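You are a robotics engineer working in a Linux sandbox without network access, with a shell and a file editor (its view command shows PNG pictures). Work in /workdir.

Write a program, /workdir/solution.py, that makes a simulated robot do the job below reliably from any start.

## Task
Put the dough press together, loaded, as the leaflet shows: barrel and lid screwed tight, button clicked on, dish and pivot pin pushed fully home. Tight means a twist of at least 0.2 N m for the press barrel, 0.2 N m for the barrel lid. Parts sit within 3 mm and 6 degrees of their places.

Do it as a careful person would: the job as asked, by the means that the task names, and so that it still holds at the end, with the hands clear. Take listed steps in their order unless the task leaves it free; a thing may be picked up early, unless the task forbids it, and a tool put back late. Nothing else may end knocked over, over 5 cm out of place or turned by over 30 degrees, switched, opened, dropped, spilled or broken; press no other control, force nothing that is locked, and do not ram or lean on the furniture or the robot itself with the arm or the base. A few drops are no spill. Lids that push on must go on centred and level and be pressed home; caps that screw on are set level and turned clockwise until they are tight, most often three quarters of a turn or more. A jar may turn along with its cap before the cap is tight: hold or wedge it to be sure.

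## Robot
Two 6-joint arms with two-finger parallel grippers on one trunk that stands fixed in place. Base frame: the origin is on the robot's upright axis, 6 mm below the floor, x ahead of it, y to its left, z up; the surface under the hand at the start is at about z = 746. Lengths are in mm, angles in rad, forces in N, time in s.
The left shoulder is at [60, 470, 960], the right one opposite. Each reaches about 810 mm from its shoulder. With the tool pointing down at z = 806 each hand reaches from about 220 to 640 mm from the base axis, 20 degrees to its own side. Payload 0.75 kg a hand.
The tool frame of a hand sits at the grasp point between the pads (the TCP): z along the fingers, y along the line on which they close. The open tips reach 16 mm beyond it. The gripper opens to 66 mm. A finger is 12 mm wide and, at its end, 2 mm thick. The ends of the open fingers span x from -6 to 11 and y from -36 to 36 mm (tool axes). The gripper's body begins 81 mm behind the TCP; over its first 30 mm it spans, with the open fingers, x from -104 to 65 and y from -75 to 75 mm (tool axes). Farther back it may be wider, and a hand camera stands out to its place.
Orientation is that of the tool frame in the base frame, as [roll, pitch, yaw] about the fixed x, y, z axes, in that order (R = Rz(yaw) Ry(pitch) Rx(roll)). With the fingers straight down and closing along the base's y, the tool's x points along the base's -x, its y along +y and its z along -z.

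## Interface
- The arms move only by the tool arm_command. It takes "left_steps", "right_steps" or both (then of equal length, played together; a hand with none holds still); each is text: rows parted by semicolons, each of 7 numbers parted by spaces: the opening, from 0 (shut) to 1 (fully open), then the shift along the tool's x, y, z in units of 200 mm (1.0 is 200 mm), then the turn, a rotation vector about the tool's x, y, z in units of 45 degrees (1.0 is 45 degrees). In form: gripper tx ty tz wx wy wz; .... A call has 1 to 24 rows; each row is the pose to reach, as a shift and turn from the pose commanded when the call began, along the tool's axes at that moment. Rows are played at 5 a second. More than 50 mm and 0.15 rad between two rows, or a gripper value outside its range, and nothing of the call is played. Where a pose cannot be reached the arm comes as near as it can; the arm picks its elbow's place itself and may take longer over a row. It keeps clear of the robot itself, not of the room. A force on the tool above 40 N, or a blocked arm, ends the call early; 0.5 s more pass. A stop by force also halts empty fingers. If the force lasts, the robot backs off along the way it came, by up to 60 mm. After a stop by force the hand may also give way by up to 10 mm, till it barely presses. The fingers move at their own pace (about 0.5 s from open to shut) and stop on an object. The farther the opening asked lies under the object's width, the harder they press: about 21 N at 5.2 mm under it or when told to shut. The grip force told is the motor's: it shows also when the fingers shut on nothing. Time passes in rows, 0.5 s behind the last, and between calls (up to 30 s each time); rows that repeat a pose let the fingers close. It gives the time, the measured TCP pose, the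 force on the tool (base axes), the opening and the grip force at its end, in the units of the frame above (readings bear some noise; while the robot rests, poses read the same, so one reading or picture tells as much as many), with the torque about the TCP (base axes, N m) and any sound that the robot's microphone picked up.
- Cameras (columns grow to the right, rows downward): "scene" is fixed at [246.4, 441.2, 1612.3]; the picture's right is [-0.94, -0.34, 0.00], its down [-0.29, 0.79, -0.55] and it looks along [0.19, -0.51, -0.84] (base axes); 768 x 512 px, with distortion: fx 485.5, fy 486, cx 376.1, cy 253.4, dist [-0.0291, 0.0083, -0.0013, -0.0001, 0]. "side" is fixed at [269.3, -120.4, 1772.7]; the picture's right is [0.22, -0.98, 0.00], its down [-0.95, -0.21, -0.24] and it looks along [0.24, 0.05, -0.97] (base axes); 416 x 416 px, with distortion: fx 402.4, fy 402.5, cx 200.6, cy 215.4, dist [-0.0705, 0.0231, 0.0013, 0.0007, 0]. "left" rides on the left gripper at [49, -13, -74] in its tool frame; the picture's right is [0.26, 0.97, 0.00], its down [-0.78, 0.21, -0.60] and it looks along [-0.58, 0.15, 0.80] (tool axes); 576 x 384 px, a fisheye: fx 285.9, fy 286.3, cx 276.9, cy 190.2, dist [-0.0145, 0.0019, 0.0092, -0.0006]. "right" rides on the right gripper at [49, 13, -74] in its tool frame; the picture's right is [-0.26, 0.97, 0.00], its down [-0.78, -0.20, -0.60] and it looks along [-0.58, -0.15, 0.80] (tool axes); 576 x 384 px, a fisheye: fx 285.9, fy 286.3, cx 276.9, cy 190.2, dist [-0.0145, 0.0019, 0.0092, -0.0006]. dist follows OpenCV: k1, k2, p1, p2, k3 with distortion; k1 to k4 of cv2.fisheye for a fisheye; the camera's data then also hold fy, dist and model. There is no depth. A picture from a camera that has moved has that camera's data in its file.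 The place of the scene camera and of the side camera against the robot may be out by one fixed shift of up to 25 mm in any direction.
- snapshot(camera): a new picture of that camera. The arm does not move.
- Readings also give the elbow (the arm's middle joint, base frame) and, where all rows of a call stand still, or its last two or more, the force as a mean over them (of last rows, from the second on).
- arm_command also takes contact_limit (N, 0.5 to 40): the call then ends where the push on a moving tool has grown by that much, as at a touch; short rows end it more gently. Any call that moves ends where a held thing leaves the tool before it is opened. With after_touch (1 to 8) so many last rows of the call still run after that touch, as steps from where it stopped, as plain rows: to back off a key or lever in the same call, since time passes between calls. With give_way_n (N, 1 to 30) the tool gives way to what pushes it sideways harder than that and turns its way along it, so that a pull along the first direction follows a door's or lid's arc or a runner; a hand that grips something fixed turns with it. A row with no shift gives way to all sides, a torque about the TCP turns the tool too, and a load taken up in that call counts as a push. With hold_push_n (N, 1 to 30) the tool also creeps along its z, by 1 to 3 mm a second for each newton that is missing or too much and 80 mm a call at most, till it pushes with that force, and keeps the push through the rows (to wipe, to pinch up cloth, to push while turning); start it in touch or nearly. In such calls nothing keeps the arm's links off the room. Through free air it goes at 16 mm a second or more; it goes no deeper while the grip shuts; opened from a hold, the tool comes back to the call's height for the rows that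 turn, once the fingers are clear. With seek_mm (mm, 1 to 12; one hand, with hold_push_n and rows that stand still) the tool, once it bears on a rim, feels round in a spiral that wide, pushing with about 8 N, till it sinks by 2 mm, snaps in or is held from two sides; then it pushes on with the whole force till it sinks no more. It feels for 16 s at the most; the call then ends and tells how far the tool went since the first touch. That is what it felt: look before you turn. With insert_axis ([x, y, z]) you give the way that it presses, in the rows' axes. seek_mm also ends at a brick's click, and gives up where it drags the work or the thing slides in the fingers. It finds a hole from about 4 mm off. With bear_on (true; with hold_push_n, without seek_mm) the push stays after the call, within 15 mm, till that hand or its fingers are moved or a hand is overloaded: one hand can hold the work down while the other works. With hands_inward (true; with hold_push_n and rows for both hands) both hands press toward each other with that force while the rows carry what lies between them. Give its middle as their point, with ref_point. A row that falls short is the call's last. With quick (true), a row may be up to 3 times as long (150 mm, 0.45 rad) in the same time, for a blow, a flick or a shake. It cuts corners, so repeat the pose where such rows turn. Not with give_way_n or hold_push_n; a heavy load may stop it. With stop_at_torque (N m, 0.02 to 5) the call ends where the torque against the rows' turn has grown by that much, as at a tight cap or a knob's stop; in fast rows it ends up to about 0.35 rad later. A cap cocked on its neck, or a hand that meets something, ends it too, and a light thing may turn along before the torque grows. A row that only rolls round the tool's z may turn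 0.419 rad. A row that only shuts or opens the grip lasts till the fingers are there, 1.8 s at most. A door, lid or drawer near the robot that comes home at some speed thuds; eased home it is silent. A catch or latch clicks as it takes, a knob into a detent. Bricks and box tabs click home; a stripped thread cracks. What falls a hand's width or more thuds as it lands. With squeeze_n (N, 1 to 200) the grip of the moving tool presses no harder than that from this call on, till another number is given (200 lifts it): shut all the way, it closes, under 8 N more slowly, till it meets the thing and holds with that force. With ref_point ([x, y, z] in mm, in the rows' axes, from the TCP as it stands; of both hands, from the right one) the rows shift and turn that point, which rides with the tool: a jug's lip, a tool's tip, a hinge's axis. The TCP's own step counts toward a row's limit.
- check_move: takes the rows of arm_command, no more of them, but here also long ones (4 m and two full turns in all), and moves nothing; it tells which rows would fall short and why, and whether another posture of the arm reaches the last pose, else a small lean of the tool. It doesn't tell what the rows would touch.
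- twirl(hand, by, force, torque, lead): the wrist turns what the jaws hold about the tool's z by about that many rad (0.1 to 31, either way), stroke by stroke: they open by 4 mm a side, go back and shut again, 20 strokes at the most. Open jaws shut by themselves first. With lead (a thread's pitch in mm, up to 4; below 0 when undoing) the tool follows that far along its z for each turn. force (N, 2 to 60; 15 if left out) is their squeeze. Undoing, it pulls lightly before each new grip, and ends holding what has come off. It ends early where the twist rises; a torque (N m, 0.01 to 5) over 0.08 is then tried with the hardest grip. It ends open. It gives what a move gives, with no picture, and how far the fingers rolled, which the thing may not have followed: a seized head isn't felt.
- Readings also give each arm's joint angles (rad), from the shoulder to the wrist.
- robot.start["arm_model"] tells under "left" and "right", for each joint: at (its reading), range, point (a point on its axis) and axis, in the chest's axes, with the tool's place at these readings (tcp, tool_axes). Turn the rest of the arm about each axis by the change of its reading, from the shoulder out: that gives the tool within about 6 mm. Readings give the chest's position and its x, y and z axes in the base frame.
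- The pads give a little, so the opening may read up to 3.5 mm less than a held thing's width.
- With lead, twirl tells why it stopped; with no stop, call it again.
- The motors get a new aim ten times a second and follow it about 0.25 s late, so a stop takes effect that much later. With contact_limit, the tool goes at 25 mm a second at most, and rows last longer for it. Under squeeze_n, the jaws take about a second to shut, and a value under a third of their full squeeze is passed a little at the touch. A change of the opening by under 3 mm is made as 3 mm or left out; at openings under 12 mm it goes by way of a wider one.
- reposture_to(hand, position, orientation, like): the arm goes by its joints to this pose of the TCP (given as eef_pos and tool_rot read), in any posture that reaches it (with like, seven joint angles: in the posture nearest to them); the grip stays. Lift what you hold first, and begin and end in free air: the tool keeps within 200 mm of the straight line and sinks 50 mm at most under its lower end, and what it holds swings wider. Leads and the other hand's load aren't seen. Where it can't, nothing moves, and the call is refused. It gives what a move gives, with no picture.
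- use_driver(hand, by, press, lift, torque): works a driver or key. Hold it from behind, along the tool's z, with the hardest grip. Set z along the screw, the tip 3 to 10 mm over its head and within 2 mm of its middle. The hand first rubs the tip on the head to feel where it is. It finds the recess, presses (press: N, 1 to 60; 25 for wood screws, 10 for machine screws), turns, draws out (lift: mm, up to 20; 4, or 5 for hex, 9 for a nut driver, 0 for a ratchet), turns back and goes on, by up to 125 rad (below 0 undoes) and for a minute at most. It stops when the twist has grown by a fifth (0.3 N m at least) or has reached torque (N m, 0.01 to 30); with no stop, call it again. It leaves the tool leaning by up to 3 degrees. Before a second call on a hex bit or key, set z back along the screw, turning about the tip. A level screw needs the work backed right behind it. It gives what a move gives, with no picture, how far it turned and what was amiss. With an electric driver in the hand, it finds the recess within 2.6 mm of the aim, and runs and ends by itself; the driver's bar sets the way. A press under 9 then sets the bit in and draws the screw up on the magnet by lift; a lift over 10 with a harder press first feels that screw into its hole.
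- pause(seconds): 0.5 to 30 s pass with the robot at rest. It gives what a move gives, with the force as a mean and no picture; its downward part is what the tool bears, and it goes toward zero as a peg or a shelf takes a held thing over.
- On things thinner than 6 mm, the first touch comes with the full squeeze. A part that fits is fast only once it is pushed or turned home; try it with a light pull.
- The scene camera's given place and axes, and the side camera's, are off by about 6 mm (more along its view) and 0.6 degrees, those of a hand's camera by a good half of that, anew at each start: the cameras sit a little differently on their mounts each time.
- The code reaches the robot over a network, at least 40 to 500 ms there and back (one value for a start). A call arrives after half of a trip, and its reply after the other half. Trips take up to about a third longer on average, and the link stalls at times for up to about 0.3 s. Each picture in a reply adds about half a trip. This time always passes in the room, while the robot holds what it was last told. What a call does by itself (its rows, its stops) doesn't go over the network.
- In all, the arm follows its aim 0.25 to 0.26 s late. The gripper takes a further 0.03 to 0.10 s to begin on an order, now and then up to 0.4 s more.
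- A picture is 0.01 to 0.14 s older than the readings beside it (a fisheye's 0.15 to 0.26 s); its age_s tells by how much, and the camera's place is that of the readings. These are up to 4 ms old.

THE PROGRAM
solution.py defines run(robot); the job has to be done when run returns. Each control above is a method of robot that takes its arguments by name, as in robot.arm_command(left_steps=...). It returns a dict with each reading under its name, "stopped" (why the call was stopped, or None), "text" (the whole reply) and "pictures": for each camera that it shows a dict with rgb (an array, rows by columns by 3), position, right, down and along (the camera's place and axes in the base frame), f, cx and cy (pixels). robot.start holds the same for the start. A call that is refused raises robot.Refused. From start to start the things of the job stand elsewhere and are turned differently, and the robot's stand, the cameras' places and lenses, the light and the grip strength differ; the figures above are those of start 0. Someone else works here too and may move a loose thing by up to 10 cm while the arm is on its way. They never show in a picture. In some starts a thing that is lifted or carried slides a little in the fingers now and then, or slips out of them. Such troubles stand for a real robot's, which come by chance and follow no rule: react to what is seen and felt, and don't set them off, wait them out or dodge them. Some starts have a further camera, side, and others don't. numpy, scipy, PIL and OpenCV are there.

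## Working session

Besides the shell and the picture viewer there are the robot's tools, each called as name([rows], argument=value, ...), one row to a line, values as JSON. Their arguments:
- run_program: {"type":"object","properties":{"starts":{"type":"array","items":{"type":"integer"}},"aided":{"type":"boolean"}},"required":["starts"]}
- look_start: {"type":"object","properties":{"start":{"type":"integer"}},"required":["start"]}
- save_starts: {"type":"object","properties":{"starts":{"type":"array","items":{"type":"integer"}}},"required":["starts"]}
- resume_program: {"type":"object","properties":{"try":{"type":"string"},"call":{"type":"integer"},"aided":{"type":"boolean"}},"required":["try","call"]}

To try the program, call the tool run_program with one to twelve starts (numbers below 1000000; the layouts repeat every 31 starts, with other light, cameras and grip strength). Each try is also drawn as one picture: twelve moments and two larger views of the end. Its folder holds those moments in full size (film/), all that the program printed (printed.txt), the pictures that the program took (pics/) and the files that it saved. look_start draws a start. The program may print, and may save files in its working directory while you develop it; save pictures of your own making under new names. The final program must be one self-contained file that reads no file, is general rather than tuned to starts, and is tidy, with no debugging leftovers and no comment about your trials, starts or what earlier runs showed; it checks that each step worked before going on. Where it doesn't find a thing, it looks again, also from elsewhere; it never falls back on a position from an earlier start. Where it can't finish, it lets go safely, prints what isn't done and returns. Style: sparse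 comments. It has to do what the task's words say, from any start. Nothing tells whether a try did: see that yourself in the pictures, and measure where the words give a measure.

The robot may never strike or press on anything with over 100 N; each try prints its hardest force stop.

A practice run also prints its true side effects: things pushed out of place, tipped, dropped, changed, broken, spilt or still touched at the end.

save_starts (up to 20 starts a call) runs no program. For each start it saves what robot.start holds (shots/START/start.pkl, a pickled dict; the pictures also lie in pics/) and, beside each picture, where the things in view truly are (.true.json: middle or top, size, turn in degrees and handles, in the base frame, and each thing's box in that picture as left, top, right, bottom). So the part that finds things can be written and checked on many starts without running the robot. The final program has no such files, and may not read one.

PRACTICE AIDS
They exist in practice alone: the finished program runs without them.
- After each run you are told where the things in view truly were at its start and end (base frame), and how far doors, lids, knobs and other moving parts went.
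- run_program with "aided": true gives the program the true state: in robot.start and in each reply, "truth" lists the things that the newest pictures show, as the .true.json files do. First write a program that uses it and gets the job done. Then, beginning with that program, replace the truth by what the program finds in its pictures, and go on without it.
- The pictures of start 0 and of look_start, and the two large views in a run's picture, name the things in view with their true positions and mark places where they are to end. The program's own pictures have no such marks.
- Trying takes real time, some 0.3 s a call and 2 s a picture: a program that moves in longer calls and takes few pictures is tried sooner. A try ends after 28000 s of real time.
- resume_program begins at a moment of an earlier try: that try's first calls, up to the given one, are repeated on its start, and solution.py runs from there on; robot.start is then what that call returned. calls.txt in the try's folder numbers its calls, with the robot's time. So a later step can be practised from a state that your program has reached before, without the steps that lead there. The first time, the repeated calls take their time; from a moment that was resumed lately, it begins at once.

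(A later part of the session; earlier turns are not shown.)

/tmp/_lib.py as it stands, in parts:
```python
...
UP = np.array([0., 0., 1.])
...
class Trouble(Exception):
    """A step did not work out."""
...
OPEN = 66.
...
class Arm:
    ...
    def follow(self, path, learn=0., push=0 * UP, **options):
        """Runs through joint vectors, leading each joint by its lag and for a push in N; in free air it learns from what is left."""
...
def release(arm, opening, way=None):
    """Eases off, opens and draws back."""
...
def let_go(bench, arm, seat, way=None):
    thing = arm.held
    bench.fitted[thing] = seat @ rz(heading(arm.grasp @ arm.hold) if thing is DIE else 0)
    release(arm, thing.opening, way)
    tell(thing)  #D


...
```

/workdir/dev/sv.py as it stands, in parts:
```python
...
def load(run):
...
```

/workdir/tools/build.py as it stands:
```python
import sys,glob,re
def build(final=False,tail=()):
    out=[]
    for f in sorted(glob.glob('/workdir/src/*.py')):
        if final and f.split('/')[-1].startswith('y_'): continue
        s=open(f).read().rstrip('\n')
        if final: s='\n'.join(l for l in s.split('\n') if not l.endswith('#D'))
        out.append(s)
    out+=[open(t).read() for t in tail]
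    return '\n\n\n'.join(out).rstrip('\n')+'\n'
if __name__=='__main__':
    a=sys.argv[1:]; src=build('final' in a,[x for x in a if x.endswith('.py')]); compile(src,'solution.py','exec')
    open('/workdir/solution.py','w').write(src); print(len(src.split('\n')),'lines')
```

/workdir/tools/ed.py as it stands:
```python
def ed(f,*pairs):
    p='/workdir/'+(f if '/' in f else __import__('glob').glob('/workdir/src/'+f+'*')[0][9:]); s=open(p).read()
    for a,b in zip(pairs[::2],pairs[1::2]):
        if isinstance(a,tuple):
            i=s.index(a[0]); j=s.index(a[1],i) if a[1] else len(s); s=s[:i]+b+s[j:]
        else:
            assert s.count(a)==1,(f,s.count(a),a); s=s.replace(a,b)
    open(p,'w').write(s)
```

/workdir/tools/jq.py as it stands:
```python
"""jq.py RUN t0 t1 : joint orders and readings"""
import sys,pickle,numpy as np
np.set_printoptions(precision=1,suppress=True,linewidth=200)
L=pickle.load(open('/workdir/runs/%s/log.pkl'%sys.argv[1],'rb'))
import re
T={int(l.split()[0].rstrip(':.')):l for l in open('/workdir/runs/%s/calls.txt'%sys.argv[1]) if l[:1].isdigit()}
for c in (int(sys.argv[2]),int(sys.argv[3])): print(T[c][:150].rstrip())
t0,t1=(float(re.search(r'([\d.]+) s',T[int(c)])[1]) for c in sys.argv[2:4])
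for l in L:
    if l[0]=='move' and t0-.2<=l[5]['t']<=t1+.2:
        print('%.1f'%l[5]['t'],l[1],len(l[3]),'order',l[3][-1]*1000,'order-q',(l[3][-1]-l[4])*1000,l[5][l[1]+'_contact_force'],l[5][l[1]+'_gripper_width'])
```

```bash
cd /workdir && grep -h TROUBLE runs/0{27,36,43,45,52,54,55}_*/out.txt | grep -o "the [a-z]* is not [a-z ]*" | sort | uniq -c; wc -l /tmp/sweep2.txt; python3 - <<'E'
import pickle,glob,numpy as np
# things that jumped without the robot near
for d in sorted(glob.glob('/workdir/runs/04[35]_*')+glob.glob('/workdir/runs/05[245]_*')):
    last={}; out=[]
    for l in pickle.load(open(d+'/log.pkl','rb')):
        if l[0]=='move':
            r=l[5]
            for t in r.get('truth',[]):
                p=np.array(t['centre']); n=t['name']
                near=min(np.linalg.norm(np.array(r[s+'_eef_pos'])-p) for s in ('left','right'))
                held=any(r[s+'_finger_force']>2 for s in ('left','right'))
                if n in last and np.linalg.norm((p-last[n][0])[:2])>15 and abs(p[2]-last[n][0][2])<12 and not held and not last[n][1] and r['t']-last[n][2]<40: out.append('%s@%.0f %.0f'%(n.split()[-1],r['t'],np.linalg.norm(p-last[n][0])))
                last[n]=(p,held,r['t'])
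    if out: print(d[-11:],out)
E
```

```text
      9 the barrel is not to be seen
      3 the barrel is not where it was
      1 the button is not where it was
      3 the die is not where it was
      4 the dish is not where it was
      2 the lever is not in its place
      1 the lever is not where it was
      1 the plunger is not in its place
      2 the plunger is not where it was
90 /tmp/sweep2.txt
043_start11 ['dish@279 17']
043_start12 ['dish@398 17']
043_start13 ['dish@299 17']
043_start14 ['dish@321 16']
043_start15 ['dish@356 17']
043_start16 ['dish@325 19']
043_start17 ['dish@262 18']
043_start18 ['dish@194 16']
043_start19 ['dish@105 59', 'dish@106 27', 'dish@407 17']
043_start20 ['dish@404 16']
043_start21 ['dish@371 27']
043_start22 ['dish@378 18']
045_start23 ['dish@245 18']
045_start24 ['dish@212 18']
045_start25 ['dish@262 19']
045_start26 ['dish@350 16']
045_start27 ['dish@248 19', 'button@1214 59']
045_start29 ['dish@243 49', 'dish@244 26', 'dish@347 19']
045_start30 ['dish@277 17', 'lid@619 32', 'lid@621 29']
045_start31 ['dish@355 17']
045_start35 ['dish@280 17']
045_start38 ['dish@262 20']
045_start39 ['dish@423 17']
052_start28 ['barrel@142 92', 'dish@517 18']
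052_start29 ['dish@224 17']
052_start32 ['dish@222 17']
052_start33 ['dish@329 19']
052_start34 ['stand@10 71', 'dish@226 19']
052_start36 ['barrel@112 92', 'dish@450 18']
052_start37 ['dish@286 19']
052_start40 ['stand@10 54', 'dish@368 16']
052_start41 ['dish@221 17']
052_start44 ['stand@19 81']
052_start53 ['dish@416 19']
054_start42 ['dish@313 19']
054_start45 ['dish@324 17']
054_start46 ['dish@302 18', 'stand@898 16', 'dish@898 20', 'die@898 20', 'roll@898 19', 'plunger@898 20', 'barrel@898 19', 'lid@898 19']
054_start47 ['dish@290 19']
054_start48 ['dish@295 17']
054_start49 ['dish@197 19', 'plunger@572 86']
054_start50 ['dish@402 16', 'plunger@893 62']
054_start51 ['dish@338 18']
054_start52 ['dish@307 16']
054_start54 ['dish@223 57', 'dish@333 17']
054_start55 ['dish@194 15']
054_start56 ['die@226 51', 'dish@441 16']
055_start57 ['barrel@213 87', 'dish@465 17']
055_start58 ['dish@203 18']
055_start59 ['dish@362 19']
055_start60 ['dish@352 17']
055_start61 ['dish@294 17']
055_start62 ['dish@344 16']
055_start63 ['dish@213 17']
055_start64 ['dish@276 17']
055_start65 ['dish@256 54', 'dish@257 17', 'dish@346 18']
055_start66 ['dish@259 18']
055_start69 ['dish@392 22']
055_start70 ['dish@490 18']
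```

```bash
cd /workdir && awk '$2>880 && $2<915' runs/054_start46/calls.txt | sed -n '1p;$p'; awk '/===== the lid/,/===== the button/' runs/054_start46/out.txt | awk '$1>=414 && $1<=450' | grep -v " fit \| feed " | cut -c1-175 | head -70
```

```text
491 880.7 s arm_command
513 914.9 s arm_command
414 glide right [389.85  49.33 944.6 ] miss [-0.94 -0.98 -1.73] [-0.23  0.16 -0.22] F [-1.2 -1.5 -4.6] [ 0.13 -0.13  0.01] w 66.00 
414 TRUE lid [ -0.3   0.2 147. ] yaw -143 tilt 0 [137. 156.]
415 travel right [366.63 -42.71 937.77] q [ 0.81  0.28  1.86  1.15  0.47 -1.44] vias 0 miss [-0.39 -0.06 -0.34] w 66.00 
416 SEEN lid [ 0.15 -0.03  4.92] [0.68 0.03 0.  ] 0.77
416 TRUE lid [ -0.3   0.2 147. ] yaw -143 tilt 0 [137. 156.]
416 TRUE stand [386.22  56.67 742.  ] -27.00 tilt 0
417 travel right [ 380.   -440.    968.97] q [ 0.12 -0.18  2.08 -0.02  1.07  0.16] vias 0 miss [1.17 1.34 1.86] w 66.00 
418 travel left [393.25  52.55 931.59] q [-0.89  0.69  0.96  0.02  1.57 -0.44] vias 1 miss [-1.03  0.03 -0.59] w 65.70 
419 glide left [393.25  52.55 923.59] miss [-0.13  0.63 -1.56] [ 0.13 -0.06 -0.02] F [ 3.  -1.6  3. ] [ 0.1   0.19 -0.02] w 65.70 
421 glide left [392.63  52.63 912.68] miss [ 1.33 -0.58  1.06] [-0.14 -0.11 -0.09] F [ 0.  -0.6  2.2] [ 0.17  0.04 -0.03] w 65.70 
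422 glide left [392.63  52.63 902.68] miss [0.64 0.23 0.87] [-0.15 -0.1   0.05] F [ 1.7 -0.7  3.6] [ 0.21  0.03 -0.02] w 65.70 
423 grip left 0 57.30 30.00 
424 stroke 0.07 57.30
424 TRUE lid [  0.5   0.6 146. ] yaw 145 tilt 0 [137. 156.]
424 TRUE stand [385.22  56.67 742.  ] -27.00 tilt 0
426 grip left 66.00 66.00 0.10 
427 glide left [392.63  52.63 902.18] miss [-0.39  0.21 -2.06] [ 0.38  0.16 -0.08] F [-0.4  0.3  1.3] [0.07 0.08 0.01] w 66.00 
428 glide left [392.63  52.63 902.18] miss [-0.67  0.65  0.37] [-0.17 -0.03  0.34] F [ 5.7 -8.1 -0.3] [0.03 0.09 0.  ] w 66.00 
429 grip left 0 55.50 29.70 
430 STOP stopped in row 4 (left hand): the torque grew by the amount asked; the commanded pose is now the measured one
433 TIGHTEN [0.04 0.07 0.06] 55.50
433 TRUE lid [  0.1  -0.7 146. ] yaw 131 tilt 0 [137. 156.]
433 TRUE stand [385.22  57.67 742.  ] -27.00 tilt 0
435 grip left 66.00 65.70 0.10 
436 glide left [392.63  52.63 901.68] miss [ 0.43 -0.57  1.4 ] [-0.27 -0.09  0.63] F [ 3.8 -4.1  0.4] [0.12 0.14 0.01] w 65.70 
437 grip left 0 57.30 30.30 
438 stroke 0.08 57.30
438 TRUE lid [  0.1  -0.7 146. ] yaw 59 tilt 0 [136. 155.]
438 TRUE stand [385.22  57.67 742.  ] -27.00 tilt 0
440 grip left 66.00 66.00 0.10 
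441 glide left [392.63  52.63 901.18] miss [ 0.5  -0.49  3.53] [ 0.03 -0.11 -0.02] F [-1.8  1.9 -0.3] [0.03 0.12 0.01] w 66.00 
442 glide left [392.63  52.63 901.18] miss [ 0.8  -0.88  2.51] [-0.22 -0.28  0.11] F [ 2.3 -2.7 -0.5] [ 0.02 -0.01 -0.01] w 66.00 
443 glide left [392.63  52.63 901.18] miss [ 1.02 -0.58  1.61] [-0.24 -0.22  0.34] F [ 4.9 -5.5  2.1] [0.16 0.05 0.01] w 66.00 
444 grip left 0 55.80 30.10 
445 stroke 0.09 55.80
445 TRUE lid [ -0.3   0.2 145. ] yaw -13 tilt 0 [136. 155.]
445 TRUE stand [385.22  56.67 742.  ] -27.00 tilt 0
447 grip left 66.00 65.70 0.00 
448 glide left [392.63  52.63 900.68] miss [-1.19  1.03  1.16] [ 0.28  0.11 -0.36] F [-2.   3.4 -1.2] [ 0.06  0.04 -0.01] w 65.70 
449 glide left [392.63  52.63 900.68] miss [ 1.81 -1.99  5.78] [-0.5  -0.35  0.34] F [-5.9  7.1 -1.5] [ 0.08  0.   -0.03] w 65.70 
450 glide left [392.63  52.63 900.68] miss [ 1.32 -0.97  2.77] [-0.44 -0.33  0.35] F [ 3.3 -3.8  2.6] [0.14 0.11 0.  ] w 65.70 
```

```bash
cd /workdir && awk '$1>=491 && $1<=509' runs/054_start46/out.txt | cut -c1-185; python3 tools/jq.py 054_start46 494 506; sed -n 494,506p runs/054_start46/calls.txt | tr '\n' ' '
```

```text
491 grip left 0 55.50 30.10 
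492 STOP stopped in row 9 (left hand): the torque grew by the amount asked; the commanded pose is now the measured one
499 TIGHTEN [0.07 0.29 0.32 0.32 0.36 0.4  0.38] 55.50
499 TRUE lid [ -0.3   0.2 142. ] yaw -137 tilt 0 [132. 151.]
499 TRUE stand [385.22  57.67 742.  ] -27.00 tilt 0
501 grip left 66.00 65.70 0.10 
502 glide left [392.61  52.97 941.23] miss [-0.53 -0.22  4.11] [-0.27 -0.33  0.52] F [ 0.   1.2 -4.6] [-0.06 -0.18 -0.01] w 65.70 
504 travel left [380.   440.   968.97] q [-0.1  -0.17  2.08  0.04  1.13 -0.15] vias 0 miss [ 0.96 -1.02 -3.94] w 65.70 
506 travel right [366.54 -42.18 937.79] q [ 0.81  0.28  1.86  1.15  0.47 -1.44] vias 0 miss [-1.04 -0.12 -0.66] w 66.00 
507   fit ['stand'] score 0.83 n 175 moved [ 2.07 17.45 -0.02] [-0.2   0.13 -8.11]
507   fit ['lid'] score 0.91 n 59 moved [0.83 0.21 0.39] [ 0.25 -0.27  0.  ]
507 SEEN lid [0.53 0.59 0.39] [ 0.36 -0.07  0.  ] 0.91
507 TRUE lid [  0.4  -0.1 142. ] yaw -137 tilt 0 [132. 151.]
507 TRUE stand [389.74  76.27 742.  ] -36.00 tilt 0
508 CHECKPOINT screw_lid_on 904.50 cpu 52.45
508 ===== the button
508 FETCH button left tilt -0.00 cost 0.05 seat 0.02 0.02
509 travel right [ 380. -440.  969.] q [ 0.12 -0.18  2.08 -0.02  1.07  0.16] vias 0 miss [-0.96  1.09 -0.03] w 66.00 
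494 885.6 s arm_command
506 903.4 s arm_command
885.6 left 2 order [-889.4  713.1 1036.8   18.5 1472.1 -540.6] order-q [ 0.6 -0.9 -0.2 -0.5 -2.9 38.4] [-1.4, 0.3, -3.6] 55.5
886.5 left 2 order [-889.4  713.1 1036.8   18.5 1472.1 -510.6] order-q [ 0.4 -1.   1.7 -1.1 -1.8 45.5] [-1.8, -0.3, -3.8] 55.5
887.5 left 2 order [-889.4  713.1 1036.8   18.5 1472.1 -480.6] order-q [ 0.4 -1.   1.8 -1.  -2.  43.4] [-0.2, -0.5, -3.7] 55.5
888.5 left 2 order [-889.4  713.1 1036.8   18.5 1472.1 -450.6] order-q [-0.4 -0.4  0.7  1.  -0.7 42.5] [-2.9, 1.9, -4.4] 55.5
889.5 left 2 order [-889.4  713.1 1036.8   18.5 1472.1 -420.6] order-q [-0.1 -1.1  1.9  0.4 -2.  42.8] [-2.9, 2.2, -5.4] 55.5
890.5 left 2 order [-889.4  713.1 1036.8   18.5 1472.1 -390.6] order-q [ 0.6 -0.9  1.8 -0.5 -2.9 47.4] [-2.6, 0.0, -4.1] 55.5
891.3 left 1 order [-891.2  718.5 1023.4   19.2 1478.9 -430. ] order-q [ -1.1   5.1 -12.7  -0.8   5.7  10.5] [-3.8, 3.5, -2.8] 55.5
892.6 left 3 order [-891.2  718.5 1023.4   19.2 1478.9 -430. ] order-q [ -1.3   5.1 -12.8  -1.4   6.1  19.4] [-3.8, 5.0, -1.1] 65.7
894.4 left 6 order [-892.2  659.5  913.2   21.3 1609.7 -439.9] order-q [ -0.3 -22.2 -15.1  -0.9   4.5  20. ] [0.0, 1.2, -4.6] 65.7
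898.5 left 13 order [ -95.4 -180.6 2079.    39.5 1134.7 -141.1] order-q [  4.1 -27.6   5.1   1.6  -7.9  -1.5] [7.1, -1.5, 0.6] 65.7
903.4 right 17 order [  812.7   276.6  1851.9  1154.8   465.1 -1442.2] order-q [ -1.2  -3.9 -11.7  16.9   0.7 -18.4] [-3.7, -5.9, 1.0] 66.0
494 885.6 s arm_command 495 886.5 s arm_command 496 887.5 s arm_command 497 888.5 s arm_command 498 889.5 s arm_command 499 890.5 s arm_command 500 891.3 s arm_command 501 892.6 s arm_command 502 894.4 s arm_command 503 895.3 s reposture_to 504 898.5 s arm_command 505 899.3 s reposture_to 506 903.4 s arm_command 
```

```bash
cd /workdir && sleep 420; cat /tmp/bash_jobs.1000/e46d7fed9f7f/stdout; wc -l /tmp/sweep2.txt
```

```text
0
     22 <bar      30 <lev     191 ~bar      36 ~but      49 ~die      27 ~dis     100 ~lev      47 ~lid      63 ~plu 
     26 <bar      32 <lev     193 ~bar      36 ~but      49 ~die      27 ~dis     104 ~lev      48 ~lid      63 ~plu 
124 /tmp/sweep2.txt
```

```bash
cd /workdir && python3 - <<'E'
import sys; sys.path.insert(0,'tools')
from ed import ed
ed('h_bench',('        corners, before = way[:-1]','        arm.haven = pose'),'''        off, on = easing(arm.q, way[0]), easing(goal, ([arm.q] + way)[-2])
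        arm.free, arm.haven = True, None
        arm.follow(off + [q for q in way[:-1] for _ in range(2)] + on[::-1] + [goal], learn=.2)
''',"'vias', len(corners)","'vias', len(way) - 1",
'''class Bench:''','''def easing(q, towards):
    """Two short steps that start or end a swing gently."""
    step = (towards - q) * min(.4, .1 / (abs(towards - q) * [2, 2, 2, 1, 1, .5] + 1e-6).max())
    return [q + step / 3, q + step]


class Bench:''')
ed('j_hand','for share in (1, .6, .3):','for share in (1, .8, .6, .3):')
ed('k_steps','''            raise Trouble(f'the {thing.name} does not go in')
        let_go(bench, arm, seat)''','''            raise Trouble(f'the {thing.name} does not go in')
        let_go(bench, arm, seat, CLEAR)''','''    release(arm, OPEN)
    if tight''','''    release(arm, OPEN, CLEAR)
    if tight''','''INWARD = np.array([0., 1., 0.])
''','''INWARD, CLEAR = np.array([0., 1., 0.]), 65 * UP
''')
E
python3 tools/build.py dev/t_run.py && python3 dev/plan_all.py 9 2>&1 | tail -5; cat > dev/knocks.py <<'E'
import pickle,glob,sys,numpy as np
for d in sorted(sum((glob.glob('/workdir/runs/'+g) for g in sys.argv[1].split(',')),[])):
    T={round(float(l.split()[1]),1):int(l.split()[0]) for l in open(d+'/calls.txt') if l[:1].isdigit()}
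    O=open(d+'/out.txt').read().split('\n'); W={}; step=''
    for l in O:
        w=l.split()
        if '=====' in l: step=w[-1]
        if w and w[0].isdigit(): W.setdefault(int(w[0]),w[1]+'/'+step)
    last={}; out=[]
    for l in pickle.load(open(d+'/log.pkl','rb')):
        if l[0]=='move':
            r=l[5]; c=T.get(round(r['t'],1),-1)
            for t in r.get('truth',[]):
                p=np.r_[t['centre'],t['yaw'] if 'yaw' in t else 0]; n=t['name']; what=W.get(c,'?/')
                if n in last and c-last[n][1]<4:
                    dd=p-last[n][0]; dd[3]=(dd[3]+180)%360-180; m=np.linalg.norm(dd*[1,1,1,1.2*('stand' in n)])
                    held=r[l[1]+'_finger_force']>2
                    if m>5 and (n.split()[-1] in ('cradle','saucer','leaflet','tray','tin','t-shirt') or 'stand' in n and not what.endswith('glide/stand') or what.startswith('travel') and not held): out.append('%s@%d %s %.0f'%(n.split()[-1],c,what,m))
                last[n]=(p,c)
    if out: print(d[-11:],'; '.join(out))
E
python3 dev/knocks.py '052*,054*,055*'
```

```text
2356 lines
9 ok 6+15s sim 675 [368 -24 -98] S S . dis(l-0 0.1) die(l-22 0.3) <bar bar(l45 0.8) ~bar bar(l-135 0.8) dou(l-12 0.2) plu(l-12 0.2) lid(r-12 0.2) but(l-22 0.2) lev(r15 0.5) pin(r-12 0.3)
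052_start28 barrel@67 travel/stand 92; stand@89 STOP/stand 13
052_start29 stand@592 glide/pin 7
052_start34 stand@5 travel/stand 71
052_start36 barrel@51 travel/stand 92
052_start37 stand@579 glide/pin 6
052_start40 stand@6 fit/stand 54
052_start41 stand@660 glide/pin 6
052_start43 stand@556 glide/pin 7
052_start44 stand@9 travel/stand 81
054_start45 stand@574 glide/pin 6
054_start46 stand@504 travel/lid 19; dish@504 travel/lid 20; die@504 travel/lid 20; roll@504 travel/lid 19; plunger@504 travel/lid 20; barrel@504 travel/lid 19; lid@504 travel/lid 19
054_start48 stand@573 glide/pin 11
054_start49 plunger@304 travel/plunger 86
054_start50 stand@305 grip/barrel 21; plunger@408 travel/plunger 62
054_start51 stand@403 glide/dough 9
054_start54 dish@112 travel/dish 57
054_start55 stand@658 glide/pin 8
054_start56 die@113 travel/stand 51; stand@755 glide/pin 6
055_start57 barrel@110 travel/stand 87; stand@655 glide/pin 10
055_start59 stand@596 glide/pin 5
055_start60 stand@575 glide/pin 9; stand@588 glide/pin 11
055_start61 stand@545 glide/pin 9
055_start63 stand@501 glide/pin 6
055_start64 stand@90 ?/ 7
055_start65 dish@157 travel/dish 54; roll@537 travel/dough 411; stand@840 glide/pin 9
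055_start66 stand@585 glide/pin 10
055_start69 cradle@643 glide/pin 6
055_start70 stand@639 glide/pin 8
```

```bash
cd /workdir && awk '$1>=288 && $1<=308' runs/054_start50/out.txt | cut -c1-165; awk '$1>=345 && $1<=380' runs/054_start55/out.txt | grep -E "TIGHT|TRUE|STOP|grip left 0" | cut -c1-100
```

```text
288 glide left [385.98  35.03 881.49] miss [-1.    0.97  0.17] [ 0.04 -0.07 -0.09] F [ 0.8 -0.1 -3.7] [-0.2  -0.07 -0.02] w 65.90 
289 grip left 0 56.60 27.00 
290 stroke 0.03 56.60
290 TRUE barrel [  0.1  -0.6 101. ] yaw -46 tilt 0 [ 63. 139.]
290 TRUE stand [389.37  36.45 733.  ] -50.00 tilt 0
292 grip left 66.00 65.90 0.00 
293 glide left [385.98  35.03 880.99] miss [ 0.32 -0.24 -0.22] [-0.09 -0.11  0.2 ] F [ 10.1 -13.2  -0.3] [0.17 0.19 0.  ] w 65.90 
294 grip left 0 57.40 26.60 
295 STOP stopped in row 17 (left hand): the torque grew by the amount asked; the commanded pose is now the measured one
299 TIGHTEN [0.24 0.3  0.18 0.09] 56.60
299 TRUE barrel [  0.2  -0.2 101. ] yaw -110 tilt 0 [ 63. 139.]
299 TRUE stand [389.01  36.26 733.  ] -49.00 tilt 0
301 grip left 66.00 65.90 0.10 
302 glide left [385.98  35.03 880.49] miss [ 0.82 -1.84 13.82] [-1.07 -0.61  0.58] F [-1.3  0.4  2.3] [0.17 0.19 0.01] w 65.90 
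303 glide left [385.98  35.03 880.49] miss [ 1.62 -2.32 12.2 ] [-1.16 -0.89  0.58] F [ 2.5 -2.5  2.9] [0.19 0.18 0.04] w 65.90 
304 glide left [385.98  35.03 880.49] miss [ 1.62 -1.62  8.43] [-0.91 -0.64  0.08] F [ 1.1 -0.9  3.3] [0.09 0.08 0.  ] w 65.90 
305 grip left 0 5.90 26.30 
305 TROUBLE Trouble('the grip missed the barrel') screw_barrel_on>screw
307 grip left 23.50 23.70 0.00 
308 glide left [385.83  34.8  913.39] miss [ 0.12 -0.21 11.39] [-0.72 -0.52 -0.03] F [ 2.3 -2.9 -2. ] [ 0.13 -0.01  0.03] w 23.70 
345 grip left 0 57.10 28.10 
346 STOP stopped in row 18 (left hand): the torque grew by the amount asked; the commanded pose is n
351 TIGHTEN [0.1  0.3  0.28 0.18 0.16] 56.40
351 TRUE barrel [  0.7   0.4 100. ] yaw 85 tilt 0 [ 62. 138.]
351 TRUE stand [361.7   26.72 733.  ] -97.00 tilt 0
357 grip left 0 57.10 27.80 
358 STOP stopped in row 3 (left hand): the torque grew by the amount asked; the commanded pose is no
364 TIGHTEN [0.13 0.35 0.33 0.31 0.25 0.1 ] 56.40
364 TRUE barrel [ -0.3   0.3 100. ] yaw 82 tilt 0 [ 62. 138.]
364 TRUE stand [361.7   25.72 733.  ] -97.00 tilt 0
369 grip left 0 57.10 28.20 
370 STOP stopped in row 3 (left hand): the torque grew by the amount asked; the commanded pose is no
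374 TIGHTEN [0.1  0.37 0.38 0.53] 57.10
374 TRUE barrel [ -0.3   0.3 100. ] yaw 76 tilt 0 [ 62. 138.]
374 TRUE stand [361.7   25.72 733.  ] -97.00 tilt 0
380 TRUE barrel [ -0.3   0.3 100. ] yaw 76 tilt 0 [ 62. 138.]
380 TRUE stand [361.7   25.72 733.  ] -97.00 tilt 0
```

```bash
cd /workdir && for d in runs/0{27,36,43,45,52,54,55}_*; do echo $(grep -E "grip (left|right) 0 5[5-7]" $d/out.txt | tail -1 | awk '{print $6}') ${d:5} $(grep TIGHTEN $d/out.txt | sed 's/.*TIGHTEN//; s/\].*/]/; s/0\././g' | tr -s ' ' | tr '\n' ' '); done | sort -n | cut -c1-230 | head -24
```

```text
19.80 045_start38 [.16 .33 .35 .42 .39 .4 .42] [.24 .32 .32 .37 .38 .37 .41]
19.80 054_start49 [.32 .36 .37 .43 .4 .39 .4 ] [.1 .32 .37 .36 .38 .39 .37]
20.90 054_start56 [.18 .21 .31 .31 .33 .33 .35] [.13 .36 .38 .4 .39 .39 .39]
21.00 036_start0
21.90 043_start21 [.11 .35 .36 .4 .34 .38 .45] [.21 .31 .36 .37 .37 .41 .38]
23.30 036_start4
23.30 043_start15 [.24 .35 .37 .4 .42 .4 .41] [.11 .37 .36 .39 .42 .41 .43]
23.60 027_start5 [.12 .29 .33 .32 .35 .35 .43] [.22 .31 .36 .3 .3 .37 .37]
23.60 054_start48 [.29 .4 .42 .39 .4 .39 .59] [.06 .29 .34 .38 .39 .39 .39]
23.90 055_start57 [.14 .35 .33 .35 .38 .4 .41] [.1 .28 .38 .4 .37 .42 .4 ]
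24.00 027_start3 [.3 .32 .36 .37 .41 .42] [.33 .37 .4 .43]
24.00 054_start45 [.38 .55] [.05 .37 .41 .42 .55]
24.10 052_start33 [.16 .37 .39 .43 .39 .39 .42] [.26 .29 .35 .4 .4 .39 .38]
24.40 052_start40 [.08 .05 .08] [.01 .41 .38 .4 .43 .33 .48] [.1 .09 .06] [.11 .33 .35 .39 .38 .37 .42]
24.70 045_start30 [.37 .39 .41 .42 .39 .44 .44] [.34 .33 .37 .38 .39 .41 .41]
24.80 027_start6 [.17 .25 .32 .32 .38 .37 .41] [.07 .28 .1 .13 .14 .12 .29]
25.00 043_start14 [.3 .34 .36 .41 .39 .39 .4 ] [.34 .32 .41 .4 .39 .42 .4 ]
25.60 054_start47 [.19 .39 .42 .42 .41 .44 .62] [.21 .36 .42 .71]
25.70 045_start23 [.11 .33 .35 .36 .41 .37 .36] [.09 .29 .33 .36 .37 .4 .38]
25.80 052_start37 [.13 .35 .32 .36 .38 .39 .39] [.22 .4 .4 .41 .43 .41 .41]
25.90 055_start66 [.2 .33 .35 .36 .38 .43 .4 ] [.1 .31 .35 .41 .39 .39 .4 ]
25.90 055_start70 [.36 .52] [.35 .39 .45 .39 .4 .7 ]
26.00 045_start35 [.35 .3 .36 .42 .37 .43 .38] [.36 .35 .39 .36 .39 .42 .55]
27.50 052_start36 [.26 .32 .37 .38 .4 .39 .41] [.08 .32 .36 .34 .41 .43 .38]
```

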